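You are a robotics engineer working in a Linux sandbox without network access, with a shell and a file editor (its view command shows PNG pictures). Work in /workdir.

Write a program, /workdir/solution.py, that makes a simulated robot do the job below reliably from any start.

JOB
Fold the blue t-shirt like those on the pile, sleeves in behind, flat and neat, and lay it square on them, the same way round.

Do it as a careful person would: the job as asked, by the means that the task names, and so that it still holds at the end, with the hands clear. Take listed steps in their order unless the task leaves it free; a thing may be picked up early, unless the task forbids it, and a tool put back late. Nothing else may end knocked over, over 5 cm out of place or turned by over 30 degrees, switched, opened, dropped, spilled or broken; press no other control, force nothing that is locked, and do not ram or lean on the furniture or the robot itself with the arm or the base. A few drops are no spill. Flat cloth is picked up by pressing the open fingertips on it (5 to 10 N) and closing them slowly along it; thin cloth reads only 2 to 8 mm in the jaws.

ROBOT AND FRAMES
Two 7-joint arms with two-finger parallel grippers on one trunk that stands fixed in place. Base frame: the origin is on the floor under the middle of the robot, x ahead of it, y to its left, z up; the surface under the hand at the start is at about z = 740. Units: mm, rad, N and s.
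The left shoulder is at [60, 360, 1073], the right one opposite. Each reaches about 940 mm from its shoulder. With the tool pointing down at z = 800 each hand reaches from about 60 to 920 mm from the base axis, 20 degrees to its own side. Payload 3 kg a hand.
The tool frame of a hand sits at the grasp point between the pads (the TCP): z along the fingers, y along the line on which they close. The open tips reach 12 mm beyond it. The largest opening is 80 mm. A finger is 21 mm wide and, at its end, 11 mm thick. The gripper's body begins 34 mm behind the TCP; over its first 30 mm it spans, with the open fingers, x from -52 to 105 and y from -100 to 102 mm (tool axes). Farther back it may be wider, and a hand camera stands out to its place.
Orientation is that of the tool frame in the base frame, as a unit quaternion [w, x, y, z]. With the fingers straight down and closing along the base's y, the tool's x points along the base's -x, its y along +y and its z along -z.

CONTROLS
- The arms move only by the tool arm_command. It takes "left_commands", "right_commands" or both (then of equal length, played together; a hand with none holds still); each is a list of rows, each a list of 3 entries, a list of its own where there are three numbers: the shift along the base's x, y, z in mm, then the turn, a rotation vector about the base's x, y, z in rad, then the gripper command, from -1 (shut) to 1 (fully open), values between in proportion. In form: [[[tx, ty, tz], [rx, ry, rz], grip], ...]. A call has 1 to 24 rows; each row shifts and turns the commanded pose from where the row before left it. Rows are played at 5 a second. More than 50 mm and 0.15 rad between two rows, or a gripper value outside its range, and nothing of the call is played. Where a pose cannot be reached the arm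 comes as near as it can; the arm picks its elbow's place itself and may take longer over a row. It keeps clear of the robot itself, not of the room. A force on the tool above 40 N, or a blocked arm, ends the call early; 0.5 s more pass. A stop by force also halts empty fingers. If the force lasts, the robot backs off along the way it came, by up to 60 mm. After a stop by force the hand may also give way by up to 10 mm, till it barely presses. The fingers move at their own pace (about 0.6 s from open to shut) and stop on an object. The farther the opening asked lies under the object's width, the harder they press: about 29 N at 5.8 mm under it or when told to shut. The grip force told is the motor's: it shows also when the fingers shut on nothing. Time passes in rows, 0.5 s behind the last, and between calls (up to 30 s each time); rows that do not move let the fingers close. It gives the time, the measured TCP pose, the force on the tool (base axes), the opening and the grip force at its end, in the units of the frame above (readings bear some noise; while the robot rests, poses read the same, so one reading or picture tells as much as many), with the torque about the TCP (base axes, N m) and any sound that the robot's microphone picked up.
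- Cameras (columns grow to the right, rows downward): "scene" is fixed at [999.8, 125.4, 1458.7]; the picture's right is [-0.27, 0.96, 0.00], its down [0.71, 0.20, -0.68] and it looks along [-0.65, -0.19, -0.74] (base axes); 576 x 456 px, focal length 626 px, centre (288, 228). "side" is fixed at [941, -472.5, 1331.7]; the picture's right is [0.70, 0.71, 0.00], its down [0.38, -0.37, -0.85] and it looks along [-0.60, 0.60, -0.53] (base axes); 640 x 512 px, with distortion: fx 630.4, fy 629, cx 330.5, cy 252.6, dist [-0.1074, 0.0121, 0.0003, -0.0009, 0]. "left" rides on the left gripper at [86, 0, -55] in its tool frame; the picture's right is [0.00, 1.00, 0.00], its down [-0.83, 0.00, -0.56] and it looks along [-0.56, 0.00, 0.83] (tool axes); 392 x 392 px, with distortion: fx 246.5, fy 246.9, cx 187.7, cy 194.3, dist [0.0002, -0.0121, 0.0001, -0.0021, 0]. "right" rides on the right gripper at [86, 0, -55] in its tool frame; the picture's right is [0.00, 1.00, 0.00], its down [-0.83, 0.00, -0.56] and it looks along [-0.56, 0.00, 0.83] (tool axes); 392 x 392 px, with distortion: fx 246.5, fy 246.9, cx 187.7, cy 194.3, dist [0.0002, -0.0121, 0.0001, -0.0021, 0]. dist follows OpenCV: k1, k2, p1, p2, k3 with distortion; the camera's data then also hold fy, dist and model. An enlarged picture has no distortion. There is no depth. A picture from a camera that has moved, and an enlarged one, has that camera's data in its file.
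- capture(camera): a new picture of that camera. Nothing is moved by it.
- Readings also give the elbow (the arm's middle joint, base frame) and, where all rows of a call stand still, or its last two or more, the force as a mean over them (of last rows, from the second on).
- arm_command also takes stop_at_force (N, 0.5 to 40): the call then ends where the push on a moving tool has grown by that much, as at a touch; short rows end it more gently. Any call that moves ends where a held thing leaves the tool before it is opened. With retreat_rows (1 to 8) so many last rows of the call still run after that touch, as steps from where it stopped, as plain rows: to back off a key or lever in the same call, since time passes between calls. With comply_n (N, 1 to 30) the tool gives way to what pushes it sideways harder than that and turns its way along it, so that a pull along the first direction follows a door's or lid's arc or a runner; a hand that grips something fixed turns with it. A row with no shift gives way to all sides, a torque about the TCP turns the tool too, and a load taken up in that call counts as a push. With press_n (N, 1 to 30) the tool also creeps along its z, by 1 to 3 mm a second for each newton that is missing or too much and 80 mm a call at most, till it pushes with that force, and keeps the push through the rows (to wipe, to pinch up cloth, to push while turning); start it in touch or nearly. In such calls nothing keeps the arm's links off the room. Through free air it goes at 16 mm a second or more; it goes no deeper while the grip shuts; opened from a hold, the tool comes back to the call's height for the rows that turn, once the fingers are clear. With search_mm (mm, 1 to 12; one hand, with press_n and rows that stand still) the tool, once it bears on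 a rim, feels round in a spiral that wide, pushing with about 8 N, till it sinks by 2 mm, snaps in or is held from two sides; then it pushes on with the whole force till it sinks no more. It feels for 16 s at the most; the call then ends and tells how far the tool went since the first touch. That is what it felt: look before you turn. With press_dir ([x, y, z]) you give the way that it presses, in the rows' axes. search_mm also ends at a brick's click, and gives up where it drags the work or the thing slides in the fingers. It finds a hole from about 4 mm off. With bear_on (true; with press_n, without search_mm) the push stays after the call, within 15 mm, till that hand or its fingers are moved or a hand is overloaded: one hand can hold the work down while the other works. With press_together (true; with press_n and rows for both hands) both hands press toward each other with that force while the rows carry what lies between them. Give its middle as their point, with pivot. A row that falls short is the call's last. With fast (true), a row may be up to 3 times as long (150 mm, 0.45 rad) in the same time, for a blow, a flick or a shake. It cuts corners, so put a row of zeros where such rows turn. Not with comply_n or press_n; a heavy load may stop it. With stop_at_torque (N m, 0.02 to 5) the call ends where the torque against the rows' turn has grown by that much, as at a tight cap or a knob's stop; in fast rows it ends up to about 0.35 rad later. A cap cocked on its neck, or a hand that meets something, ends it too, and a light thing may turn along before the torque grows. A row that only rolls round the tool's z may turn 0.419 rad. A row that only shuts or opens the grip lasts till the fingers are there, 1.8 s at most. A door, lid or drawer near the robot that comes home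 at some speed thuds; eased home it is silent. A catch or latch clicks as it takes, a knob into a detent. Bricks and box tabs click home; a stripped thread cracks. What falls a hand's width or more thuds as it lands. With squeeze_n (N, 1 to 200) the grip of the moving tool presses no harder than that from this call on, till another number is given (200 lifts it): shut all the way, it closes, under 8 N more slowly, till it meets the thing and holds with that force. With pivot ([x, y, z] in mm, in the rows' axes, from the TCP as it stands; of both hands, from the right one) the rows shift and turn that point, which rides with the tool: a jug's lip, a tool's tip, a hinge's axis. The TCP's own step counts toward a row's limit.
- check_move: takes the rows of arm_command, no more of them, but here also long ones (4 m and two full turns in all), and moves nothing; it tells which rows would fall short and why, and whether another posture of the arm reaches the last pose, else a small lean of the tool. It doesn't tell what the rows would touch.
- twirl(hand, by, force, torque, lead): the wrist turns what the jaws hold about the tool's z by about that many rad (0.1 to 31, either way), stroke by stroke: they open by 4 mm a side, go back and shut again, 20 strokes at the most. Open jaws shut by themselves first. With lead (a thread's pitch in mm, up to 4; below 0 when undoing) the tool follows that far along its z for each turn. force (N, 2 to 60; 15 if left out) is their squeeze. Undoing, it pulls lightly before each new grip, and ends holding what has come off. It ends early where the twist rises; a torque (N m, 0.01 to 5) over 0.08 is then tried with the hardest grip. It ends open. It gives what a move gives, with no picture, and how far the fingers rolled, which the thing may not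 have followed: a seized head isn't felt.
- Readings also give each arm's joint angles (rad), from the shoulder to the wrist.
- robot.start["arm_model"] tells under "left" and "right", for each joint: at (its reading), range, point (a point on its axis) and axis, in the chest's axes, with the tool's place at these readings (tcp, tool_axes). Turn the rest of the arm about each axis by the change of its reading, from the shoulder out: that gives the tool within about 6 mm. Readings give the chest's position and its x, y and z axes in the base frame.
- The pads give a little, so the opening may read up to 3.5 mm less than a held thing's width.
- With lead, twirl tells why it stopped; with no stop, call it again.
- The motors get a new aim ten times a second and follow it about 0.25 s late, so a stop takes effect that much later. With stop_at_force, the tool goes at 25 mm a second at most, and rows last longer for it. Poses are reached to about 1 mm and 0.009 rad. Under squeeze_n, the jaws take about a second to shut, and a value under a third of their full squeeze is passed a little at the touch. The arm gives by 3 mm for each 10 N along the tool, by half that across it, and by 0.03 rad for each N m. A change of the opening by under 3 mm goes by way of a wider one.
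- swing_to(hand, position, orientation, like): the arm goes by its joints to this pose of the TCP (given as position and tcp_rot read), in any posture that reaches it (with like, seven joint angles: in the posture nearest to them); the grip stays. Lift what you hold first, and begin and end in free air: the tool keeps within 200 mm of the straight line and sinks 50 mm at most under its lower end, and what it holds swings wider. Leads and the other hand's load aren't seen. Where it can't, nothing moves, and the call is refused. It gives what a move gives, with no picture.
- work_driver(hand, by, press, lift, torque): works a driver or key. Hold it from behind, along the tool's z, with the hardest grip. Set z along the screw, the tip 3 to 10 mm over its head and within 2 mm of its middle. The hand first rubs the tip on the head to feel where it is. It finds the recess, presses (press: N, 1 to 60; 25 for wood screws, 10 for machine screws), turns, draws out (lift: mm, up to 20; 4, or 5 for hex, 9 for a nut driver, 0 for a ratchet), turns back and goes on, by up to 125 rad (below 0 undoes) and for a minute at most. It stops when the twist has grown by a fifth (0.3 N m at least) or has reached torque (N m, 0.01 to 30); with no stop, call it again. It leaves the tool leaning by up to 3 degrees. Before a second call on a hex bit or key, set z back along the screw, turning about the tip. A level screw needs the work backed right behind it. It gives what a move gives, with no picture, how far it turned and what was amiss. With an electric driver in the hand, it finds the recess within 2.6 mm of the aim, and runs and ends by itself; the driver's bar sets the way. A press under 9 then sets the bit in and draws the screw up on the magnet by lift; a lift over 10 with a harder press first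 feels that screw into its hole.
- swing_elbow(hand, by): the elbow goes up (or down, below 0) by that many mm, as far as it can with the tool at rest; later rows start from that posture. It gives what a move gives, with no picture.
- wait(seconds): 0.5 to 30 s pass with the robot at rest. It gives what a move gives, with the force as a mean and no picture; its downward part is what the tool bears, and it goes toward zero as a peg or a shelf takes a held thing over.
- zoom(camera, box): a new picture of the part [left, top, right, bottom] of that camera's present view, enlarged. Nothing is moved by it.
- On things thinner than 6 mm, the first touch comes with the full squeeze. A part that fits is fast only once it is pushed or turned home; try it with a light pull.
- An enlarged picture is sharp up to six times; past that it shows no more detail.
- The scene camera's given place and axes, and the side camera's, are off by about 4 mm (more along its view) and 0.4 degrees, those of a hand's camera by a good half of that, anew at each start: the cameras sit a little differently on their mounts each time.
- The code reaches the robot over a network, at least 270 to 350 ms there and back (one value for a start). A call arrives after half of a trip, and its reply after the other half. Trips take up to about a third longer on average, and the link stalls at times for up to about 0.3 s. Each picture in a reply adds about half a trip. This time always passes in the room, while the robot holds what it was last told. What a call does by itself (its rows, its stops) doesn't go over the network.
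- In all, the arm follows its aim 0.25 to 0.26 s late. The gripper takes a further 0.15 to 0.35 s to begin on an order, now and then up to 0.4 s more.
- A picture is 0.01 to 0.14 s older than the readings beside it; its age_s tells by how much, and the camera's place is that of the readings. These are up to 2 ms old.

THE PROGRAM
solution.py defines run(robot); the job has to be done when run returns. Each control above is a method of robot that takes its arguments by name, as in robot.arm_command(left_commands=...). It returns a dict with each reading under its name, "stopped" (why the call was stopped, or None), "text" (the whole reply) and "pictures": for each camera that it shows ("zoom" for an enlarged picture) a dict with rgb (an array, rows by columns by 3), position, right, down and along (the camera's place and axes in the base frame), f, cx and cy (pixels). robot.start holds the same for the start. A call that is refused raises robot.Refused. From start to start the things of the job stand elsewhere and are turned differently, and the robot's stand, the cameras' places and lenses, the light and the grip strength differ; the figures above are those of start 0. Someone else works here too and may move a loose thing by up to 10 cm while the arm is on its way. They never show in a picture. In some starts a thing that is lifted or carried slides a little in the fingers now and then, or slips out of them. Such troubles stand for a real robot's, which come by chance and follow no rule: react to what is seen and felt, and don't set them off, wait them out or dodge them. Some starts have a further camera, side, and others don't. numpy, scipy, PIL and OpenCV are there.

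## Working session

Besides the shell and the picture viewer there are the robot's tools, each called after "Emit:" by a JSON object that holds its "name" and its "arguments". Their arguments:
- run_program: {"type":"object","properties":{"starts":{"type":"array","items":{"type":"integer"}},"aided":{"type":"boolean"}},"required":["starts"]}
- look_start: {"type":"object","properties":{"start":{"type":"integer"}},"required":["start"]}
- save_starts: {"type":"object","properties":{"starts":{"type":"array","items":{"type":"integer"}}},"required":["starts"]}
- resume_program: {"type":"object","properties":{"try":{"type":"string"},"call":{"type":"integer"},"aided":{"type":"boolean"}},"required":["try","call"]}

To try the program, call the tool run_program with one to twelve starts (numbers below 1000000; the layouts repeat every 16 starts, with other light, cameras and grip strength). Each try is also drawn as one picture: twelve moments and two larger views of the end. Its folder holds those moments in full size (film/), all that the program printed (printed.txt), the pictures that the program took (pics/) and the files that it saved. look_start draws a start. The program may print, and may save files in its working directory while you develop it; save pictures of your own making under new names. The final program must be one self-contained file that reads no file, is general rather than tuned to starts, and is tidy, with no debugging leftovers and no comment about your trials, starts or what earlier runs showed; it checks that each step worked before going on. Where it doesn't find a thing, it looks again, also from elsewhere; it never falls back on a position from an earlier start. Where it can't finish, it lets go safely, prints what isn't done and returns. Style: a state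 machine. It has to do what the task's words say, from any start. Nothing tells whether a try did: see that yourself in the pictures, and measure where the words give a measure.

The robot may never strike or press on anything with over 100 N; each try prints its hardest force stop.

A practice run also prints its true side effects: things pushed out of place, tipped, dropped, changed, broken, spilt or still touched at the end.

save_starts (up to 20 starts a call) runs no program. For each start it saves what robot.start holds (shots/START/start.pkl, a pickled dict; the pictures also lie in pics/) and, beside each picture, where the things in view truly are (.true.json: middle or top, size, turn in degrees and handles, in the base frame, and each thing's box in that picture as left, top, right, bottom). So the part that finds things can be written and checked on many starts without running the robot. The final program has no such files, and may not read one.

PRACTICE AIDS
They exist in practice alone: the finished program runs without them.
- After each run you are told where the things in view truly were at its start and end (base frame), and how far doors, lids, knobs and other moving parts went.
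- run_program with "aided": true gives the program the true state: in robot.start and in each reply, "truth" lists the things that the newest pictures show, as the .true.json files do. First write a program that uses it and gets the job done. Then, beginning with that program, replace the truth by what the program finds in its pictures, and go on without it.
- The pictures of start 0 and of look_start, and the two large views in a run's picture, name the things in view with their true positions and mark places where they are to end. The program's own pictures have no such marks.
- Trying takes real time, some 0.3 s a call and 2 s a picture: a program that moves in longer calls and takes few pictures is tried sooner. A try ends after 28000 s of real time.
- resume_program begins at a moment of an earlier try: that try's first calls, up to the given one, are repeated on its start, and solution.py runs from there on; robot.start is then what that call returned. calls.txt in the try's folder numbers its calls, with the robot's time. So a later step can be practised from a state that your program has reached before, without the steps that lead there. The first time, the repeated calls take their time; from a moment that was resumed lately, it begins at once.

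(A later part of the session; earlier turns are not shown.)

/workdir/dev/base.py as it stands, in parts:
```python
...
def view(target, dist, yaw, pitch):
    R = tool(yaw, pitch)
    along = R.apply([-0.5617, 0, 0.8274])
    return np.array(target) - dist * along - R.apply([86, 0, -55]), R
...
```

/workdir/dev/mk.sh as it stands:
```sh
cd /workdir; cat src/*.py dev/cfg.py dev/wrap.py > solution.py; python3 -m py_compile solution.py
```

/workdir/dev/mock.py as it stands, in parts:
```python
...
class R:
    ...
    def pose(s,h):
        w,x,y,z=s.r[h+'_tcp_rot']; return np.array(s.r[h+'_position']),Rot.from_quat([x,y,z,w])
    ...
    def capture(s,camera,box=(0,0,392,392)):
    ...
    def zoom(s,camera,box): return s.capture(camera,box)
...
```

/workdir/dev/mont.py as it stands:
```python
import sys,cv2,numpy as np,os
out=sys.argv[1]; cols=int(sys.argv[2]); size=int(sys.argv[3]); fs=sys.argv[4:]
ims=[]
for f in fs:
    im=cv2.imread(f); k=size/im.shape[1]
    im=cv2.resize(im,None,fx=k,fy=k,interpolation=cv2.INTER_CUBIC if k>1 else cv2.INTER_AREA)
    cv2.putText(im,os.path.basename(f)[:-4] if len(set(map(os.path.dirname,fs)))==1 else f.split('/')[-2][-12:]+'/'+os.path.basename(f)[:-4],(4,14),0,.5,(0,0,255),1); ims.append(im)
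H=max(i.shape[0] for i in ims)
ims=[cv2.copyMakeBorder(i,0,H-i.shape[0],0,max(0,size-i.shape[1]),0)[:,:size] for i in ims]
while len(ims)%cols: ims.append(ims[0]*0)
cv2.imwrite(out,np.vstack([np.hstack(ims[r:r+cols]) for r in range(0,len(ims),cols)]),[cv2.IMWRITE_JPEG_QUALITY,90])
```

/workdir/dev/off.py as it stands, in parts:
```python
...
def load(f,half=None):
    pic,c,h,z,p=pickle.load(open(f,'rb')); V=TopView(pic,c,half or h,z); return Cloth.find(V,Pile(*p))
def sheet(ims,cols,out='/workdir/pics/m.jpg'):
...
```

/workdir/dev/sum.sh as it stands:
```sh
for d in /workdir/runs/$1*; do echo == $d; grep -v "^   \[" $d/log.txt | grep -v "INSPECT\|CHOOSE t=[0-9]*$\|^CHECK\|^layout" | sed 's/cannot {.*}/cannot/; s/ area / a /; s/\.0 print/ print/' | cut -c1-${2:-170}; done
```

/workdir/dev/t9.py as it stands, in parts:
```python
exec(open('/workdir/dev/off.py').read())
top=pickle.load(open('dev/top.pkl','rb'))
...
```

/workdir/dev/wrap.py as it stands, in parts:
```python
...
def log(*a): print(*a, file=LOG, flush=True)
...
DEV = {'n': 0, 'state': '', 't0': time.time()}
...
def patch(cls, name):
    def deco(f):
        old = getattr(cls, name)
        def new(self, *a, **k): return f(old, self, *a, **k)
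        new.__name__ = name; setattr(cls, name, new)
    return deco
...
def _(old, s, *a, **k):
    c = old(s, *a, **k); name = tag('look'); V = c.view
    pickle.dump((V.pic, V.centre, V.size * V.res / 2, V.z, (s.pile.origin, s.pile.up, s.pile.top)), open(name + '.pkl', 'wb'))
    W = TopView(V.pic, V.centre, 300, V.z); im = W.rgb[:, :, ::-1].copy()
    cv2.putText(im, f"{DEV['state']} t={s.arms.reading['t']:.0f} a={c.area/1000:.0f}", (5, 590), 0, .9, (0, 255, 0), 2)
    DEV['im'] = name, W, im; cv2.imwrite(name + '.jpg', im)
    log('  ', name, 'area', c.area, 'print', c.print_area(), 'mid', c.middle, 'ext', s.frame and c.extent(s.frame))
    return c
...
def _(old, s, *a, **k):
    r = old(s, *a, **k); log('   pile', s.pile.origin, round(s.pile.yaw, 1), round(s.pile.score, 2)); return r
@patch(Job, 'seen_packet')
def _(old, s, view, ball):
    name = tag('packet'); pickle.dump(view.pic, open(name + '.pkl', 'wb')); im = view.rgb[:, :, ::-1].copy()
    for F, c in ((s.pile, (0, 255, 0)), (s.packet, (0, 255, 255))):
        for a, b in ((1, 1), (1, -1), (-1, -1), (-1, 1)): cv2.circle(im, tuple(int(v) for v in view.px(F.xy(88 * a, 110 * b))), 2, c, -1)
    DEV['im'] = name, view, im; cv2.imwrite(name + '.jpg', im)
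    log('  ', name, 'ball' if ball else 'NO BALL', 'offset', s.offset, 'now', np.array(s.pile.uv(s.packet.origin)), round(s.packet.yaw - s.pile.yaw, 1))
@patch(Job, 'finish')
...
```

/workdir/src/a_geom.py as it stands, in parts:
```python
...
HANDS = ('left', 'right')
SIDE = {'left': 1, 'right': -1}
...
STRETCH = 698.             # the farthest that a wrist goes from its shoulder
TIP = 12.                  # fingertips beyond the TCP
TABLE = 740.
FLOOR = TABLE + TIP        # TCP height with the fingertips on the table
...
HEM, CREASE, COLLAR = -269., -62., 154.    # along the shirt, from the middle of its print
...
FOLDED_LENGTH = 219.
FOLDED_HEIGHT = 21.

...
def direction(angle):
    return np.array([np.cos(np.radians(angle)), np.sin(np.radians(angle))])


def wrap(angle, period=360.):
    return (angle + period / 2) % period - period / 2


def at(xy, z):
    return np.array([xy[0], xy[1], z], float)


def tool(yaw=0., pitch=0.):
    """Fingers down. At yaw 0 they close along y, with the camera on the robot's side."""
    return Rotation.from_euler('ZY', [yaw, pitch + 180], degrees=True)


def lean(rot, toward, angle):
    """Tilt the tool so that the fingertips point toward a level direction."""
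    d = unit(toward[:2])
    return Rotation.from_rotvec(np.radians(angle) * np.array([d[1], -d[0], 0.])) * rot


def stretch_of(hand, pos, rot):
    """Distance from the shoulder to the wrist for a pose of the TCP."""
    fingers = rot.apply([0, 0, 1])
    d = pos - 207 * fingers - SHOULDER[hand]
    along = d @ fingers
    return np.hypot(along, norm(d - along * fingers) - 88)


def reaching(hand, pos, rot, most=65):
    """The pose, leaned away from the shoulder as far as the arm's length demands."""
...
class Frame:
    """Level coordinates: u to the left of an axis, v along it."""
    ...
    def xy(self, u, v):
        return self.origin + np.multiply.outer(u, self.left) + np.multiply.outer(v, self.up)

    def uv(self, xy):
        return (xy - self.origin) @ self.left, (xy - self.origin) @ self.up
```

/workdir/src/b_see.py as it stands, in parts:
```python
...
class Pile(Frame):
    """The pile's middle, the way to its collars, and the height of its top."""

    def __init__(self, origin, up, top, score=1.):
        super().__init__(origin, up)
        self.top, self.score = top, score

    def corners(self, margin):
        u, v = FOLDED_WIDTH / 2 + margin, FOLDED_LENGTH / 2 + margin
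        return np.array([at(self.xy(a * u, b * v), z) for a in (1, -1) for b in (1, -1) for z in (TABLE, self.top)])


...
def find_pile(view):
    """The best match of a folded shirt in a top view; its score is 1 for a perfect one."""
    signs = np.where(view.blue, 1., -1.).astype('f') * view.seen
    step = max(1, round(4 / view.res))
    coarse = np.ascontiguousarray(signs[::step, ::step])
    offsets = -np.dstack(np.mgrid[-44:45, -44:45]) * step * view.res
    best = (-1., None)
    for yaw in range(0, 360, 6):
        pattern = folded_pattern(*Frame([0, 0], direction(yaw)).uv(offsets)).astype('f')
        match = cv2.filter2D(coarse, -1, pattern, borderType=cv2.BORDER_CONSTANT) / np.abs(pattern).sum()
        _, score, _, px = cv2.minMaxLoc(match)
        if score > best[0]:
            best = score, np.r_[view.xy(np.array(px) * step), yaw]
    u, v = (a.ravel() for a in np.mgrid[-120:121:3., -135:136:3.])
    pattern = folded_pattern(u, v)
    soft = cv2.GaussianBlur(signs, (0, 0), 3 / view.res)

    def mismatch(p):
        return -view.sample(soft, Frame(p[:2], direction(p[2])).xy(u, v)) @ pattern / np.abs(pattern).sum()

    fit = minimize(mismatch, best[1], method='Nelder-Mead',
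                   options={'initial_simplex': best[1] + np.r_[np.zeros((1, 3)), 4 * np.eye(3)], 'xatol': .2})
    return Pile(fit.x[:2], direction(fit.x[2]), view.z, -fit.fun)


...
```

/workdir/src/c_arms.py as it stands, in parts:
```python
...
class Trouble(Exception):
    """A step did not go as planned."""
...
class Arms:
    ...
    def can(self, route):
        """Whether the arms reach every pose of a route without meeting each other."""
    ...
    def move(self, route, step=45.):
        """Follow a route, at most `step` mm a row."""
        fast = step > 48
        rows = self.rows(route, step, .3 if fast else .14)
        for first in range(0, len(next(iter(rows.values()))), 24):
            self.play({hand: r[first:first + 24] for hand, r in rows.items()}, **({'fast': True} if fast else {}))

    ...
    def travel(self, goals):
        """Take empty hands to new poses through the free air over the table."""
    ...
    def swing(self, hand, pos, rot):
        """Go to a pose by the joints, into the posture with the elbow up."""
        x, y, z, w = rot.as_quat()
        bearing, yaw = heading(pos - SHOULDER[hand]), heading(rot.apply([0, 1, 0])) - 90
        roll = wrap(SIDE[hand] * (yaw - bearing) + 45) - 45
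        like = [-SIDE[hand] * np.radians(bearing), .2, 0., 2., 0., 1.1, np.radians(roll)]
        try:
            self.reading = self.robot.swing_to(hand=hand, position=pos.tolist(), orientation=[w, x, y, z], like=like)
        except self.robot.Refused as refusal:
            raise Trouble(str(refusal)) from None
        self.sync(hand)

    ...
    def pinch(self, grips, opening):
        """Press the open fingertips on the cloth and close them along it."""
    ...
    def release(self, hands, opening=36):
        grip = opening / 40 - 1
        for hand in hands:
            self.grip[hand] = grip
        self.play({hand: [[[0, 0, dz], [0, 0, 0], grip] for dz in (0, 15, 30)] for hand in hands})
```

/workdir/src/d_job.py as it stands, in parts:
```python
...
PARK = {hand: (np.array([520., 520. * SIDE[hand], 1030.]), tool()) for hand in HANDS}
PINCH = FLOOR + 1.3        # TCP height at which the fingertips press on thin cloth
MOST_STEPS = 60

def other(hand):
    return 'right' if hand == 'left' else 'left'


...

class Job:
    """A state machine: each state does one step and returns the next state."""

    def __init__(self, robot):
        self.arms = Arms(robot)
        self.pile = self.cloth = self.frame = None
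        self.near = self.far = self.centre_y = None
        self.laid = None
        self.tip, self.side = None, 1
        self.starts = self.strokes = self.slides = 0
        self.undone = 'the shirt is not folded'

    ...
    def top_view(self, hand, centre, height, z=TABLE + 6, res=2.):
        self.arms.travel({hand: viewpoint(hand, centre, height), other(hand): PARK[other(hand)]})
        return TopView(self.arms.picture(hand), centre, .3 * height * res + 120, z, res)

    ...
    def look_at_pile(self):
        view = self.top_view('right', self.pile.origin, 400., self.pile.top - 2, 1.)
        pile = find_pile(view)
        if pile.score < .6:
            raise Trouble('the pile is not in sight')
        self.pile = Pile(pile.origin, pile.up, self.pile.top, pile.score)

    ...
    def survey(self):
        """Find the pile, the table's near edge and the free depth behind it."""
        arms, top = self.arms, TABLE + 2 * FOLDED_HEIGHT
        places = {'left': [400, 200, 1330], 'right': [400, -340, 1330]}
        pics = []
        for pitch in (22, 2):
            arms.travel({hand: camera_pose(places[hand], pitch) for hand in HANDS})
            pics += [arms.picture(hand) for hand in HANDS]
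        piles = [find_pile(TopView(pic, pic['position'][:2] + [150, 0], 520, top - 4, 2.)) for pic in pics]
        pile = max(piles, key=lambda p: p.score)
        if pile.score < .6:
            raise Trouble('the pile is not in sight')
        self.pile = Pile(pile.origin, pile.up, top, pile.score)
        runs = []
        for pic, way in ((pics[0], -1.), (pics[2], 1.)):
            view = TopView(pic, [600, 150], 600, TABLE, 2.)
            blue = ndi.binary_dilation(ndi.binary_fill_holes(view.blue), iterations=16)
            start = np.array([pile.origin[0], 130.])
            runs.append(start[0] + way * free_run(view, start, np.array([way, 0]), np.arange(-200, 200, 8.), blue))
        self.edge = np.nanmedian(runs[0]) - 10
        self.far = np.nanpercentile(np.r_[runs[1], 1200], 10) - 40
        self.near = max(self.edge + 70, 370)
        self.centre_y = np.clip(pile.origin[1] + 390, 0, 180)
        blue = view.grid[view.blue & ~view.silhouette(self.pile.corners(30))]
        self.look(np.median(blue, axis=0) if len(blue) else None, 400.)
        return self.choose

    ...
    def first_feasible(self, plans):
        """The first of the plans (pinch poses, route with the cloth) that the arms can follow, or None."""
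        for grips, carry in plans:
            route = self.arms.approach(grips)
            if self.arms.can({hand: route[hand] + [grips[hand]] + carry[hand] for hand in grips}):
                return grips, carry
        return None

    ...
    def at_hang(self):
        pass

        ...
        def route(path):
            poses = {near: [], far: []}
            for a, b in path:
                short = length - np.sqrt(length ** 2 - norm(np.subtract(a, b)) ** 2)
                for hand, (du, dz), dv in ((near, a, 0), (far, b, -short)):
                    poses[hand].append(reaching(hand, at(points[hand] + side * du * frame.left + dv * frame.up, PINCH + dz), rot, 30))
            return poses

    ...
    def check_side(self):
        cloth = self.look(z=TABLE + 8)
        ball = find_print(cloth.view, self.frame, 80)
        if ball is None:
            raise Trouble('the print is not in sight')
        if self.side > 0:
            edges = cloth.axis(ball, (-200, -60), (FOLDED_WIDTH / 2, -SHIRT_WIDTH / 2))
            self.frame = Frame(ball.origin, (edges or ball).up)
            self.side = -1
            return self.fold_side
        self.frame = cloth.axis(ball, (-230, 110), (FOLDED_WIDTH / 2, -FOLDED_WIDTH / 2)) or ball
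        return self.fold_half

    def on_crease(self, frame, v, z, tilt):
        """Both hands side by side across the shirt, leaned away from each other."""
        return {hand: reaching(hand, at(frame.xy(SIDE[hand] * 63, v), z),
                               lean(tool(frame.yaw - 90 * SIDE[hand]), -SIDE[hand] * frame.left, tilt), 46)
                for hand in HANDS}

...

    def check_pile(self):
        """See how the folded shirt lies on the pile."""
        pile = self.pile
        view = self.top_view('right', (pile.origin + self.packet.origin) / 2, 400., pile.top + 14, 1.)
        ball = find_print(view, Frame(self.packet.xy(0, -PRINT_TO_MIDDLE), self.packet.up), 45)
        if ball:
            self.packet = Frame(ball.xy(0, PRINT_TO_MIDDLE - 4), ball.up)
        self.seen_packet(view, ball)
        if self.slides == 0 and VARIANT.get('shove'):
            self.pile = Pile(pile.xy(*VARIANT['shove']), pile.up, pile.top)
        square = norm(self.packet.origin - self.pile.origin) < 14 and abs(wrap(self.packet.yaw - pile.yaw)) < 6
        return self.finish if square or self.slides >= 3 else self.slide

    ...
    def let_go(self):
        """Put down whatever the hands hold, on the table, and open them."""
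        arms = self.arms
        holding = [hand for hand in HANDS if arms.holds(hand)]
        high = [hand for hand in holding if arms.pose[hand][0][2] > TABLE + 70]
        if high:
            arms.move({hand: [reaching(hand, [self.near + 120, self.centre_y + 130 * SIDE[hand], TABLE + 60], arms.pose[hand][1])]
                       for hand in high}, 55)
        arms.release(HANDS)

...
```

```bash
cd /workdir; cp -r src dev/src018; python3 - <<'E'
import re
s=open('src/d_job.py').read()
a=s.index("    def on_crease(self"); b=s.index("    def check_pile(self")
new='''    def plan_pile(self):
        """If the left hand cannot reach over the pile, choose the nearest place where it can."""
        self.look_at_pile()
        pile = self.pile
        if within_both_hands(pile, 32):
            return self.fold_half
        shifts = [(u, v) for u in range(0, 301, 20) for v in range(0, -201, -20)]
        for u, v in sorted(shifts, key=lambda s: s[0] - s[1] + 60 * np.count_nonzero(s)):
            spot = Pile(pile.xy(u, v), pile.up)
            x, y, _ = spot.corners(0).T
            on_table = x.min() > min(self.edge + 30, pile.corners(1)[:, 0].min())
            if on_table and y.max() < self.frame.origin[1] - 215 and within_both_hands(spot, 26):
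                self.home, self.spot, self.pushes = self.home or pile, spot, 0
                return self.fetch_pile
        return self.fold_half

    def push_pile(self, goal):
        """One push along the pile's length or width, with the open fingertips low on its side."""
        arms, pile = self.arms, self.pile
        du, dv = -np.array(goal.uv(pile.origin))
        if abs(du) > abs(dv):
            way, distance, half, yaw = np.sign(du) * goal.left, abs(du), PILE_WIDTH / 2, goal.yaw + 90
        else:
            way, distance, half, yaw = np.sign(dv) * goal.up, abs(dv), PILE_LENGTH / 2, goal.yaw
        rot = lean(tool(yaw), way, 22 if self.stacked else 8)
        start, end = (at(pile.origin + (d - half - FINGER) * way, FLOOR + 11) for d in (-30, distance))
        arms.travel({'right': (start + [0, 0, 130], rot)})
        arms.move({'right': [(start, rot)]})
        arms.move({'right': [(end, rot)]}, 12)
        arms.move({'right': [(end - at(25 * way, 0), rot), (end - at(40 * way, -100), rot)]})
        self.pile = Pile(pile.origin + distance * way, goal.up)
        self.pushes += 1

    def fetch_pile(self):
        """Slide the pile to where both hands reach over it."""
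        self.push_pile(self.spot)
        self.look_at_pile()
        there = np.abs(self.spot.uv(self.pile.origin)).max() < 15
        return self.fold_half if there or self.pushes >= 4 else self.fetch_pile

    def return_pile(self):
        """Slide the pile back to where it stood."""
        self.look_at_pile()
        if np.abs(self.home.uv(self.pile.origin)).max() < 18 or self.pushes >= 8:
            return self.finish
        self.push_pile(self.home)
        return self.return_pile

    def fold_half(self):
        """Lift the shirt across its middle, so that its halves hang together, and lay it on the pile."""
        arms, frame, pile = self.arms, self.frame, self.pile

        def carry(tilt):
            lifted, above = Frame(frame.xy(0, CREASE + 90), frame.up), Frame(pile.xy(0, LAYING[0][0]), pile.up)
            between = [Frame(lifted.origin + f * (above.origin - lifted.origin), lifted.up + f * (above.up - lifted.up))
                       for f in (.33, .67)]
            stations = [(frame, CREASE + 30, PINCH + 110), (lifted, 0, PINCH + 235)]
            stations += [(place, 0, PILE_TOP + LAYING[0][1]) for place in between]
            stations += [(pile, v, PILE_TOP + height) for v, height in LAYING]
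            poses = [on_crease(*station, tilt) for station in stations]
            return {hand: [pose[hand] for pose in poses] for hand in HANDS}

        arms.travel(PARK)
        arms.swing('left', *on_crease(frame, CREASE, TABLE + 200, 19)['left'])
        plan = self.first_feasible((on_crease(frame, CREASE, PINCH + 2, tilt), carry(tilt)) for tilt in (19, 14, 24))
        if plan is None:
            raise Trouble('the pile is out of reach')
        arms.pinch(plan[0], 50)
        arms.move({hand: route[:5] for hand, route in plan[1].items()}, 48)
        self.at_hang()
        arms.move({hand: route[5:] for hand, route in plan[1].items()}, 35)
        arms.release(HANDS, 36)
        self.packet, self.stacked = Frame(pile.origin, pile.up), True
        return self.check_pile

'''
s=s[:a]+new+s[b:]
s=s.replace('''

class Job:''','''

def on_crease(frame, v, z, tilt, most=46):
    """Both hands side by side across the shirt, leaned away from each other."""
    return {hand: reaching(hand, at(frame.xy(SIDE[hand] * 63, v), z),
                           lean(tool(frame.yaw - 90 * SIDE[hand]), -SIDE[hand] * frame.left, tilt), most)
            for hand in HANDS}


def within_both_hands(pile, most):
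    """Whether the left hand too can lay the shirt on a pile, leaning by so much at the most."""
    return all(stretch_of('left', *on_crease(pile, v, PILE_TOP + height, 19, most)['left']) < STRETCH
               for v, height in LAYING)


class Job:''',1)
s=s.replace("MOST_STEPS = 60","LAYING = (108, 240), (105, 200), (25, 125), (-60, 48), (-87, 28)    # along the pile, and over it\nMOST_STEPS = 60")
s=s.replace('''        view = self.top_view('right', self.pile.origin, 400., self.pile.top - 2, 1.)
        pile = find_pile(view)
        if pile.score < .6:
            raise Trouble('the pile is not in sight')
        self.pile = Pile(pile.origin, pile.up, self.pile.top, pile.score)''','''        view = self.top_view('right', self.pile.origin, 400., PILE_TOP + (10 if self.stacked else -2), 1.)
        pile = find_pile(view)
        if pile.score < .6:
            raise Trouble('the pile is not in sight')
        self.pile = pile''')
s=s.replace("arms, top = self.arms, TABLE + 2 * FOLDED_HEIGHT","arms = self.arms").replace("520, top - 4, 2.","520, PILE_TOP - 4, 2.").replace("self.pile = Pile(pile.origin, pile.up, top, pile.score)","self.pile = pile")
s=s.replace("pile.top","PILE_TOP").replace("self.pile = Pile(pile.xy(*VARIANT['shove']), pile.up, PILE_TOP)","pass")
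s=s.replace("        self.laid = None\n        self.tip","        self.laid = self.home = None\n        self.stacked = False\n        self.tip")
s=s.replace("        return self.fold_half\n\n    def plan_pile","        return self.plan_pile\n\n    def plan_pile")
s=s.replace("        return self.finish if square or self.slides >= 3 else self.slide","        if square or self.slides >= VARIANT['slides']:\n            return self.return_pile if self.home else self.finish\n        return self.slide")
s=s.replace("        if self.slides == 0 and VARIANT.get('shove'):\n            pass\n","")
open('src/d_job.py','w').write(s)
s=open('src/a_geom.py').read()
s=s.replace("FOLDED_HEIGHT = 21.","PILE_WIDTH = 186.          # with the lower shirt's rim\nPILE_LENGTH = 226.\nPILE_TOP = TABLE + 42")
s=s.replace("TABLE = 740.","FINGER = 13.               # from the TCP to the side of a leaning fingertip\nTABLE = 740.")
open('src/a_geom.py','w').write(s)
s=open('src/b_see.py').read()
s=s.replace('''    """The pile's middle, the way to its collars, and the height of its top."""

    def __init__(self, origin, up, top, score=1.):
        super().__init__(origin, up)
        self.top, self.score = top, score''','''    """The pile's middle and the way to its collars."""

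    def __init__(self, origin, up, score=1.):
        super().__init__(origin, up)
        self.score = score''').replace("(TABLE, self.top)","(TABLE, PILE_TOP)").replace("direction(fit.x[2]), view.z, -fit.fun)","direction(fit.x[2]), -fit.fun)")
open('src/b_see.py','w').write(s)
s=open('src/c_arms.py').read()
s=s.replace("like = [-SIDE[hand] * np.radians(bearing), .2, 0., 2.,","like = [-SIDE[hand] * np.radians(bearing) - .2, .2, .2, 2.,")
open('src/c_arms.py','w').write(s)
s=open('dev/wrap.py').read()
s=s.replace("(s.pile.origin, s.pile.up, s.pile.top)","(s.pile.origin, s.pile.up)").replace("'offset', s.offset, ","")
s=s.replace("log('   pile', s.pile.origin, round(s.pile.yaw, 1), round(s.pile.score, 2)); return r","log('   pile', s.pile.origin, round(s.pile.yaw, 1), round(s.pile.score, 2), 'true', [(t['centre'], t['yaw'] + 90) for t in DEV.get('truth', []) if 'folded' in t['name']]); return r")
s+='''
@patch(Arms, 'picture')
def _(old, s, hand, box=None):
    r = s.robot.capture(camera=hand) if box is None else s.robot.zoom(camera=hand, box=[int(b) for b in box])
    t = r.get('truth') or []
    DEV['truth'] = t['things'] if isinstance(t, dict) and 'things' in t else t
    return r['pictures'][hand if box is None else 'zoom']
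'''
open('dev/wrap.py','w').write(s)
s=open('dev/off.py').read()
s=s.replace("Pile(*p)","Pile(*p[:2])")
open('dev/off.py','w').write(s)
E
cat > dev/cfg.py <<'E'


STATES = 'survey inspect choose hang spread lay_by_hem unroll fold_side check_side plan_pile fetch_pile return_pile fold_half slide check_pile'.split()
LIMIT = (400, 3000)
EQ = dict(up=([(-45, 85), (-125, 170)],) * 2, down=([(-122, 130), (-80, 65), (-40, 35), (-6, 14)],) * 2)
VARIANT = dict(w=82, across=False, opening=45, press=8, lift=22, slides=0, **EQ)
VARIANTS = {}
E
cat > dev/k4.py <<'E'

def run(robot):
    cm = robot.check_move
    def check(**k):
        r = cm(**k); DEV['check'] = r['text']; return r
    robot.check_move = check
    job = Job(robot); arms = job.arms; DEV['state'] = 'end'
    class Stop(Exception): pass
    def stop(*a): raise Stop()
    arms.pinch = stop
    try:
        job.survey()
        job.frame = Frame([job.near + 200, job.centre_y], direction(-3))
        state = job.plan_pile()
        log('spot', getattr(job, 'spot', None) and (job.spot.origin, job.home.uv(job.spot.origin)))
        try:
            while True: state = state()
        except Stop: log('  lay ok')
        except Trouble as e: log('  FAIL', e)
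        if job.home:
            job.stacked = True; state = job.return_pile
            while state: state = state()
    except Exception: log(traceback.format_exc())
E
cat src/*.py dev/cfg.py dev/wrap.py dev/k4.py > solution.py; python3 -m py_compile solution.py; grep -n "truth" -r runs/018_start3/printed.txt | head -3; grep -n "\.top\b" solution.py
```

```text
(no output)
```

Emit:
{"name": "run_program", "arguments": {"starts": [0,2,12,9], "aided": true}}

```text
start 0: the program ran to its end; ended at 20 s after 16 calls; force stops 0; side effects: none; picture: runs/019_start0/film.png
truly, at the start (base frame, mm): blue t-shirt middle [639.0, -4.0, 762.0]; folded blue t-shirt middle [638.0, -418.0, 771.0], turned -99.0 degrees; folded blue t-shirt middle [647.0, -421.0, 750.0], turned -101.0 degrees
truly, at the end (base frame, mm): blue t-shirt middle [639.0, -4.0, 762.0]; folded blue t-shirt middle [638.0, -418.0, 771.0], turned -99.0 degrees; folded blue t-shirt middle [647.0, -421.0, 750.0], turned -101.0 degrees

start 2: the program ran to its end; ended at 42 s after 24 calls; force stops 0; side effects: tee pile was pushed out of place; picture: runs/019_start2/film.png
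truly, at the start (base frame, mm): blue t-shirt middle [655.0, 26.0, 762.0]; folded blue t-shirt middle [634.0, -333.0, 771.0], turned -112.0 degrees; folded blue t-shirt middle [643.0, -329.0, 750.0], turned -115.0 degrees
truly, at the end (base frame, mm): blue t-shirt middle [655.0, 26.0, 762.0]; folded blue t-shirt middle [528.0, -295.0, 771.0], turned -110.0 degrees; folded blue t-shirt middle [536.0, -291.0, 750.0], turned -113.0 degrees

start 12: the program ran to its end; ended at 57 s after 31 calls; force stops 1, the hardest at 40 N; side effects: tee pile was pushed out of place; returned tee is still touched; picture: runs/019_start12/film.png
truly, at the start (base frame, mm): blue t-shirt middle [602.0, -151.0, 762.0]; folded blue t-shirt middle [642.0, -536.0, 771.0], turned -88.0 degrees; folded blue t-shirt middle [652.0, -531.0, 750.0], turned -90.0 degrees
truly, at the end (base frame, mm): blue t-shirt middle [605.0, -310.0, 758.0]; folded blue t-shirt middle [564.0, -506.0, 771.0], turned -91.0 degrees

start 9: the program ran to its end; ended at 45 s after 25 calls; force stops 1, the hardest at 40 N; side effects: tee pile was pushed out of place; picture: runs/019_start9/film.png
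truly, at the start (base frame, mm): blue t-shirt middle [489.0, -112.0, 762.0]; folded blue t-shirt middle [536.0, -556.0, 771.0], turned -73.0 degrees; folded blue t-shirt middle [545.0, -545.0, 750.0], turned -76.0 degrees
truly, at the end (base frame, mm): blue t-shirt middle [489.0, -112.0, 762.0]; folded blue t-shirt middle [524.0, -484.0, 750.0], turned -75.0 degrees; folded blue t-shirt middle [512.0, -491.0, 771.0], turned -75.0 degrees
```

```bash
cd /workdir; for k in 0 2 12 9; do echo == $k; sed 's/cannot {.*}/cannot/' runs/019_start$k/log.txt | cut -c1-260 | tail -n +6; done
```

```text
== 0
PLAN_PILE t=9
   [12.8 r3] n=7  r:[ 680 -423 1057] e=[-1.7 -3.   0. ] w=79.8 F=[0.0, 0.0, 0.0] q=[ 0.   0.5 -0.2  1.3  0.   1.7 -0.1] l:[ 519  520 1027] e=[-1.3  0.4 -2.8] w=80.0 F=[-0.1, 0.4, -1.0] q=[-0.1 -0.1 -0.2  2.3 -0.   0.9 -0.3]
   pile [ 632.5 -420.4] -8.9 0.79 true [([638.0, -418.0, 771.0], -9.0), ([647.0, -421.0, 750.0], -11.0)]
spot None
FOLD_HALF t=13
   [16.2 r2] n=3  l:[ 519  522 1026] e=[-1.4  2.  -4.2] w=80.0 F=[-0.2, 0.2, -0.7] q=[-0.1 -0.1 -0.2  2.3 -0.   0.9 -0.3] r:[ 522 -521 1027] e=[ 2.4 -1.2 -3.3] w=79.8 F=[0.5, -0.7, -0.7] q=[-0.1 -0.1 -0.3  2.3 -0.   0.9 -0.3]
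   SWING left [627.9  66.2 940. ] 18.7 [ 0.2  0.4  0.2  1.9  0.4  0.7 -1.5] None
   cannot left hand would fall short: row 8, 9, 10 (row 8: the arm is stretched; short by 106.0 mm and 0.175 rad; another posture of the arm reaches the last pose)
   cannot left hand would fall short: row 8, 9, 10 (row 8: the arm is stretched; short by 106.0 mm and 0.157 rad; another posture of the arm reaches the last pose)
   cannot left hand would fall short: row 8, 9, 10 (row 8: the arm is stretched; short by 103.0 mm and 0.192 rad; another posture of the arm reaches the last pose)
  FAIL the pile is out of reach
== 2
PLAN_PILE t=10
   [14.7 r3] n=7  r:[ 677 -336 1056] e=[ 3.1 -4.4 -0.4] w=80.0 F=[-0.7, -1.0, -0.1] q=[ 0.1  0.5 -0.1  1.4  0.   1.7  0. ] l:[ 522  522 1031] e=[1.7 2.2 0.6] w=79.7 F=[-0.7, 0.2, -0.4] q=[-0.1 -0.1 -0.2  2.3 -0.   0.9 -0.3]
   pile [ 627.2 -331.3] -22.2 0.78 true [([634.0, -333.0, 771.0], -22.0), ([643.0, -329.0, 750.0], -25.0)]
spot (array([ 534.7, -293.5]), (np.float64(4.2351713986482885e-14), np.float64(-99.9999998)))
FETCH_PILE t=15
   [17.1 r2] n=3  r:[ 774 -390  895] e=[2.3 0.2 2.4] w=80.0 F=[-0.7, 0.2, -1.0] q=[ 0.   0.8 -0.1  1.3  0.1  1.2  0.3]
   [19.4 r2] n=3  r:[ 772 -390  766] e=[-0.1 -0.1  2.7] w=80.0 F=[0.2, -1.2, -0.5] q=[ 0.   1.  -0.1  1.3  0.1  1.   0.3]
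   [22.4 r5] n=11  r:[ 649 -341  763] e=[-2.   0.2 -0.1] w=80.0 F=[0.3, 0.4, -0.8] q=[ 0.1  0.7 -0.1  1.9  0.2  0.7  0.3]
   [24.1 r2] n=4  r:[ 689 -358  862] e=[ 0.5 -1.2 -1.5] w=80.0 F=[0.0, 0.5, -0.8] q=[ 0.1  0.6 -0.1  1.8  0.1  0.9  0.3]
   [26.6 r2] n=4  r:[ 581 -296 1058] e=[-4.5 -2.9  1.1] w=80.0 F=[0.1, 0.0, -0.4] q=[ 0.1  0.2 -0.   1.8  0.   1.5  0.1] l:[ 520  523 1031] e=[0.5 3.4 0.7] w=79.7 F=[0.2, 0.3, -0.5] q=[-0.1 -0.1 -0.2  2.3 -0.   0.9 -0.3]
   pile [ 521.2 -293.6] -20.0 0.78 true [([528.0, -295.0, 771.0], -20.0), ([536.0, -291.0, 750.0], -23.0)]
FOLD_HALF t=27
   [29.2 r2] n=4  l:[ 520  524 1030] e=[ 0.2  3.6 -0.1] w=79.7 F=[0.4, -0.1, -1.1] q=[-0.1 -0.1 -0.2  2.3 -0.   0.9 -0.3] r:[ 521 -520 1032] e=[1.1 0.2 2.2] w=80.0 F=[-0.5, 0.2, -0.2] q=[-0.1 -0.1 -0.2  2.3 -0.   0.9 -0.3]
   SWING left [576.2 124.5 940. ] 32.0 [ 0.1  0.2  0.3  2.2  0.4  0.7 -1.6] None
  lay ok
RETURN_PILE t=32
   [35.4 r3] n=7  r:[ 572 -295 1057] e=[-0.6 -1.8  0.3] w=80.0 F=[0.5, 0.1, -0.5] q=[ 0.1  0.1 -0.   1.9  0.   1.5  0.1] l:[ 520  520 1026] e=[ 0.1 -0.1 -4.5] w=79.7 F=[-0.2, 0.1, 0.7] q=[-0.3 -0.1 -0.1  2.3 -0.   0.9 -0.3]
   pile [ 520.7 -293.6] -20.0 0.72 true [([528.0, -295.0, 771.0], -20.0), ([536.0, -291.0, 750.0], -23.0)]
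   [39.8 r3] n=4  r:[ 373 -234  894] e=[-3.6  0.8  1.4] w=80.0 F=[-0.4, -0.2, -0.2] q=[ 0.  -0.3  0.4  3.  -0.8  0.2  1.5]
   [41.9 r1] n=3  r:[ 374 -236  850] e=[0. 0. 0.] w=80.0 F=[0.5, -0.3, 0.0] q=[-0.3 -0.1  0.5  2.9 -1.5  0.2  2.1] right hand out of reach, approached as far as the arm can:row 2 (row 2: joint 7 at its end (1 is at the shoulder); short by 45.0 mm and 0.0 rad)
Traceback (most recent call last):
  File "solution.py", line 1182, in run
    while state: state = state()
                         ~~~~~^^
  File "solution.py", line 1054, in new
    def new(self, *a, **k): return f(old, self, *a, **k)
                                   ~^^^^^^^^^^^^^^^^^^^^
  File "solution.py", line 1137, in _f
    return old(s, *a)
  File "solution.py", line 929, in return_pile
    self.push_pile(self.home)
    ~~~~~~~~~~~~~~^^^^^^^^^^^
  File "solution.py", line 911, in push_pile
    arms.move({'right': [(start, rot)]})
    ~~~~~~~~~^^^^^^^^^^^^^^^^^^^^^^^^^^^
  File "solution.py", line 464, in move
    self.play({hand: r[first:first + 24] for hand, r in rows.items()}, **({'fast': True} if fast else {}))
    ~~~~~~~~~^^^^^^^^^^^^^^^^^^^^^^^^^^^^^^^^^^^^^^^^^^^^^^^^^^^^^^^^^^^^^^^^^^^^^^^^^^^^^^^^^^^^^^^^^^^^^
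  File "solution.py", line 1054, in new
    def new(self, *a, **k): return f(old, self, *a, **k)
                                   ~^^^^^^^^^^^^^^^^^^^^
  File "solution.py", line 1060, in _
    try: return old(s, rows, **k)
                ~~~^^^^^^^^^^^^^^
  File "solution.py", line 455, in play
    raise Trouble('a pose was out of reach')
<run_path>.Trouble: a pose was out of reach

== 12
PLAN_PILE t=10
   [13.5 r3] n=5  r:[ 685 -532 1055] e=[ 0.7 -1.7 -1.9] w=79.9 F=[-0.1, 0.2, 1.3] q=[-0.2  0.6  0.   1.2 -0.1  1.7 -0.2] l:[ 520  520 1038] e=[0.4 0.  8.4] w=79.9 F=[-0.2, 0.6, 0.7] q=[ 0.  -0.1 -0.4  2.3 -0.1  1.  -0.3]
   pile [ 635.3 -534.4] 2.1 0.82 true [([642.0, -536.0, 771.0], 2.0), ([652.0, -531.0, 750.0], 0.0)]
spot (array([ 568.8, -356.7]), (np.float64(179.99999964000003), np.float64(-59.999999880000054)))
FETCH_PILE t=14
   [17.0 r3] n=7  r:[ 640 -669  895] e=[-0.1  1.2  1.7] w=79.9 F=[-0.1, -0.9, 0.4] q=[-0.7  0.6  0.2  1.7 -0.   0.9 -2.1]
   [18.6 r2] n=3  r:[ 642 -669  763] e=[ 1.7  1.1 -0.1] w=79.9 F=[-0.5, 0.0, -0.3] q=[-0.7  0.8  0.2  1.7 -0.1  0.7 -2.1]
   [23.1 r7] n=18  r:[ 633 -460  764] e=[0.7 0.8 0.5] w=79.9 F=[-0.1, -0.6, 0.1] q=[-0.5  0.7  0.3  2.  -0.1  0.5 -1.8]
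   [24.8 r2] n=4  r:[ 633 -499  863] e=[-1.4  1.5  0.1] w=79.9 F=[0.4, -0.4, -0.8] q=[-0.6  0.5  0.3  2.  -0.   0.7 -1.9]
   [27.8 r3] n=7  r:[ 681 -351 1056] e=[ 1.3  3.4 -0.9] w=79.9 F=[-0.1, 0.1, -0.1] q=[-0.1  0.5  0.1  1.4 -0.   1.7  0. ] l:[ 521  519 1037] e=[ 0.6 -1.3  7.4] w=79.9 F=[0.4, 0.2, 0.6] q=[ 0.  -0.1 -0.4  2.3 -0.1  1.  -0.3]
   pile [ 634.3 -354.7] 3.5 0.8 true [([641.0, -355.0, 771.0], 3.0), ([653.0, -353.0, 750.0], 3.0)]
FETCH_PILE t=28
   [30.2 r2] n=3  r:[ 790 -348  892] e=[-0.3  1.4 -1.1] w=79.9 F=[0.6, 1.0, 0.0] q=[-0.   0.9  0.1  1.2 -0.1  1.2  0. ]
   [31.8 r2] n=3  r:[ 793 -346  763] e=[2.7 3.1 0.2] w=79.9 F=[0.0, -0.5, -0.1] q=[-0.   1.1  0.1  1.1 -0.1  1.1  0. ]
   [34.4 r4] n=8  r:[ 693 -351  764] e=[-1.5  1.7  0.6] w=79.9 F=[-0.4, 0.6, 0.0] q=[-0.1  0.8  0.1  1.7 -0.1  0.8  0. ]
   [36.0 r1] n=4  r:[ 736 -350  862] e=[ 1.7  1.5 -1.3] w=79.9 F=[-0.3, -0.6, -0.3] q=[-0.1  0.7  0.1  1.6 -0.1  1.   0. ]
   [38.4 r3] n=4  r:[ 620 -356 1057] e=[ 0.1  0.8 -0.2] w=79.9 F=[0.0, 0.1, 0.2] q=[-0.1  0.3  0.1  1.7 -0.   1.6  0. ] l:[ 521  519 1037] e=[ 1.  -1.   7.4] w=79.9 F=[0.1, -0.5, 0.6] q=[ 0.  -0.1 -0.4  2.3 -0.1  1.  -0.3]
   pile [ 557.  -357.9] 0.4 0.8 true [([563.0, -359.0, 771.0], 1.0), ([574.0, -359.0, 750.0], 1.0)]
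FOLD_HALF t=38
   [41.7 r2] n=3  l:[ 521  519 1038] e=[ 1.  -1.2  7.9] w=79.9 F=[-0.4, 1.2, -0.6] q=[ 0.  -0.1 -0.4  2.3 -0.1  1.  -0.3] r:[ 522 -519 1029] e=[ 2.4  0.8 -1.3] w=79.9 F=[0.2, 0.2, -0.5] q=[-0.3 -0.1 -0.1  2.3 -0.   0.9 -0.3]
   SWING left [524.4  66.2 940. ] 44.4 [ 0.4  0.1  0.1  2.3  0.5  0.6 -1.5] None
  lay ok
RETURN_PILE t=44
   [47.9 r3] n=7  r:[ 607 -358 1058] e=[-0.8 -0.1  1.5] w=79.9 F=[0.2, 0.1, -0.5] q=[-0.1  0.2  0.1  1.7 -0.   1.5  0. ] l:[ 521  519 1031] e=[ 1.3 -1.   1.4] w=79.9 F=[-0.3, 0.0, 0.4] q=[-0.2 -0.1 -0.2  2.3 -0.   0.9 -0.3]
   pile [ 556.4 -359.2] -0.8 0.74 true [([563.0, -359.0, 771.0], 1.0), ([574.0, -359.0, 750.0], 1.0)]
   [51.0 r2] n=7  r:[ 549 -222  892] e=[-2.1  0.8 -1.4] w=79.9 F=[0.5, -0.7, 0.2] q=[ 0.1  0.2  0.3  2.3 -0.6  0.9 -0.8]
   [52.5 r11] n=3  r:[ 555 -220  765] e=[3.3 3.4 1.9] w=79.8 F=[-0.9, -0.2, 2.7] q=[ 0.1  0.6  0.2  2.2 -0.8  0.7 -0.6]
   [56.8 r56] n=18 stopped in row 18 (right hand): the force on the tool passed its limit at 40 N (the readin r:[ 558 -404  765] e=[0. 0. 0.] w=79.9 F=[0.1, -1.2, -0.1] q=[-0.1  0.5  0.1  2.3 -0.9  0.5 -0.8]
Traceback (most recent call last):
  File "solution.py", line 1182, in run
    while state: state = state()
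                         ~~~~~^^
  File "solution.py", line 1054, in new
    def new(self, *a, **k): return f(old, self, *a, **k)
                                   ~^^^^^^^^^^^^^^^^^^^^
  File "solution.py", line 1137, in _f
    return old(s, *a)
  File "solution.py", line 929, in return_pile
    self.push_pile(self.home)
    ~~~~~~~~~~~~~~^^^^^^^^^^^
  File "solution.py", line 912, in push_pile
    arms.move({'right': [(end, rot)]}, 12)
    ~~~~~~~~~^^^^^^^^^^^^^^^^^^^^^^^^^^^^^
  File "solution.py", line 464, in move
    self.play({hand: r[first:first + 24] for hand, r in rows.items()}, **({'fast': True} if fast else {}))
    ~~~~~~~~~^^^^^^^^^^^^^^^^^^^^^^^^^^^^^^^^^^^^^^^^^^^^^^^^^^^^^^^^^^^^^^^^^^^^^^^^^^^^^^^^^^^^^^^^^^^^^
  File "solution.py", line 1054, in new
    def new(self, *a, **k): return f(old, self, *a, **k)
                                   ~^^^^^^^^^^^^^^^^^^^^
  File "solution.py", line 1060, in _
    try: return old(s, rows, **k)
                ~~~^^^^^^^^^^^^^^
  File "solution.py", line 457, in play
    raise Trouble(stopped)
<run_path>.Trouble: stopped in row 18 (right hand): the force on the tool passed its limit at 40 N (the readings are from after the stop); the commanded pose is now the measured one

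== 9
PLAN_PILE t=10
   [14.5 r2] n=6  r:[ 583 -550 1057] e=[1.3 1.5 0.1] w=80.0 F=[-0.9, -0.8, 0.3] q=[-0.4  0.3  0.1  1.7 -0.1  1.5 -0.3] l:[ 520  519 1031] e=[ 0.2 -0.8  1.2] w=80.3 F=[0.2, -0.6, 0.1] q=[ 0.2 -0.2 -0.5  2.3 -0.1  0.9 -0.3]
   pile [ 530.5 -556.6] 17.2 0.83 true [([536.0, -556.0, 771.0], 17.0), ([545.0, -545.0, 750.0], 14.0)]
spot (array([ 500.8, -461.1]), (np.float64(99.99999980000004), np.float64(-1.3066390404364144e-14)))
FETCH_PILE t=14
   [18.4 r3] n=8  r:[ 570 -686  895] e=[-0.5  0.9  1.7] w=80.0 F=[-0.1, 0.0, 0.3] q=[-0.9  0.5  0.3  1.9 -0.   0.9 -2.4]
   [20.6 r2] n=3  r:[ 569 -688  765] e=[-1.4 -1.6  1.6] w=80.0 F=[-0.3, 0.1, 0.2] q=[-0.8  0.7  0.2  1.9 -0.1  0.7 -2.4]
   [23.6 r4] n=11  r:[ 532 -563  762] e=[-0.5 -0.6 -0.7] w=80.0 F=[0.8, -0.3, -0.2] q=[-0.7  0.5  0.3  2.2 -0.1  0.5 -2.3]
   [25.2 r2] n=4  r:[ 542 -599  864] e=[-1.6  1.2  0.5] w=80.0 F=[-0.3, -1.0, -0.5] q=[-0.8  0.4  0.3  2.2 -0.   0.7 -2.3]
   [28.4 r3] n=8  r:[ 552 -463 1055] e=[ 0.2 -2.1 -1.7] w=80.0 F=[0.2, -0.7, -0.8] q=[-0.4  0.1  0.3  1.9 -0.1  1.5 -0.1] l:[ 521  518 1031] e=[ 1.2 -2.3  1.3] w=80.3 F=[0.5, -0.2, 0.0] q=[ 0.2 -0.2 -0.5  2.3 -0.1  0.9 -0.3]
   pile [ 502.4 -462.1] 19.3 0.82 true [([507.0, -461.0, 771.0], 19.0), ([518.0, -458.0, 750.0], 18.0)]
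FOLD_HALF t=28
   [30.6 r2] n=3  l:[ 521  517 1031] e=[ 1.1 -2.6  0.9] w=80.3 F=[0.2, -0.6, -0.2] q=[ 0.2 -0.2 -0.5  2.3 -0.1  0.9 -0.3] r:[ 521 -522 1030] e=[ 0.8 -2.4  0.1] w=80.0 F=[-0.9, -0.2, -0.1] q=[-0.5 -0.1  0.2  2.3  0.   0.9 -0.4]
   SWING left [511.4  66.2 940. ] 33.4 [ 0.4  0.1  0.1  2.3  0.5  0.6 -1.5] None
  lay ok
RETURN_PILE t=33
   [36.8 r3] n=7  r:[ 554 -461 1058] e=[0.7 1.5 1. ] w=80.0 F=[0.8, 0.0, 0.4] q=[-0.4  0.1  0.3  1.9 -0.1  1.5 -0.1] l:[ 520  519 1030] e=[-0.2 -0.9 -0.4] w=80.3 F=[0.4, 0.8, 0.1] q=[-0.2 -0.1 -0.2  2.3 -0.   0.9 -0.3]
   pile [ 501.7 -462.2] 19.2 0.76 true [([507.0, -461.0, 771.0], 19.0), ([518.0, -458.0, 750.0], 18.0)]
   [40.8 r3] n=8  r:[ 461 -334  894] e=[-0.4 -1.4  0.6] w=80.0 F=[-0.1, -0.5, -0.1] q=[-0.2 -0.1  0.4  2.7 -0.7  0.6 -1.1]
   [42.2 r1] n=3  r:[ 461 -334  766] e=[-0.  -2.   3.1] w=80.0 F=[0.1, -1.0, 1.1] q=[-0.3  0.4  0.3  2.6 -1.4  0.5 -0.6]
   [44.4 r3] n=11 stopped in row 7 (right hand): the force on the tool passed its limit at 40 N (the reading r:[ 481 -393  767] e=[0. 0. 0.] w=80.0 F=[1.1, 0.5, -0.9] q=[-0.4  0.4  0.3  2.5 -1.4  0.5 -0.7]
Traceback (most recent call last):
  File "solution.py", line 1182, in run
    while state: state = state()
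                         ~~~~~^^
  File "solution.py", line 1054, in new
    def new(self, *a, **k): return f(old, self, *a, **k)
                                   ~^^^^^^^^^^^^^^^^^^^^
  File "solution.py", line 1137, in _f
    return old(s, *a)
  File "solution.py", line 929, in return_pile
    self.push_pile(self.home)
    ~~~~~~~~~~~~~~^^^^^^^^^^^
  File "solution.py", line 912, in push_pile
    arms.move({'right': [(end, rot)]}, 12)
    ~~~~~~~~~^^^^^^^^^^^^^^^^^^^^^^^^^^^^^
  File "solution.py", line 464, in move
    self.play({hand: r[first:first + 24] for hand, r in rows.items()}, **({'fast': True} if fast else {}))
    ~~~~~~~~~^^^^^^^^^^^^^^^^^^^^^^^^^^^^^^^^^^^^^^^^^^^^^^^^^^^^^^^^^^^^^^^^^^^^^^^^^^^^^^^^^^^^^^^^^^^^^
  File "solution.py", line 1054, in new
    def new(self, *a, **k): return f(old, self, *a, **k)
                                   ~^^^^^^^^^^^^^^^^^^^^
  File "solution.py", line 1060, in _
    try: return old(s, rows, **k)
                ~~~^^^^^^^^^^^^^^
  File "solution.py", line 457, in play
    raise Trouble(stopped)
<run_path>.Trouble: stopped in row 7 (right hand): the force on the tool passed its limit at 40 N (the readings are from after the stop); the commanded pose is now the measured one
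```

```bash
cd /workdir; ls runs/019_start9/film runs/019_start9; python3 dev/mont.py pics/m.jpg 3 600 $(ls runs/019_start9/film/* | tail -3) $(ls runs/019_start12/film/* | tail -3)
```

```text
runs/019_start9:
calls.txt
film
film.png
log.txt
p01_look.jpg
p01_look.pkl
pics
printed.txt
solution.py

runs/019_start9/film:
00_0s.png
01_5s.png
02_5s.png
03_11s.png
04_19s.png
05_25s.png
06_25s.png
07_31s.png
08_37s.png
09_42s.png
10_42s.png
11_45s.png
```

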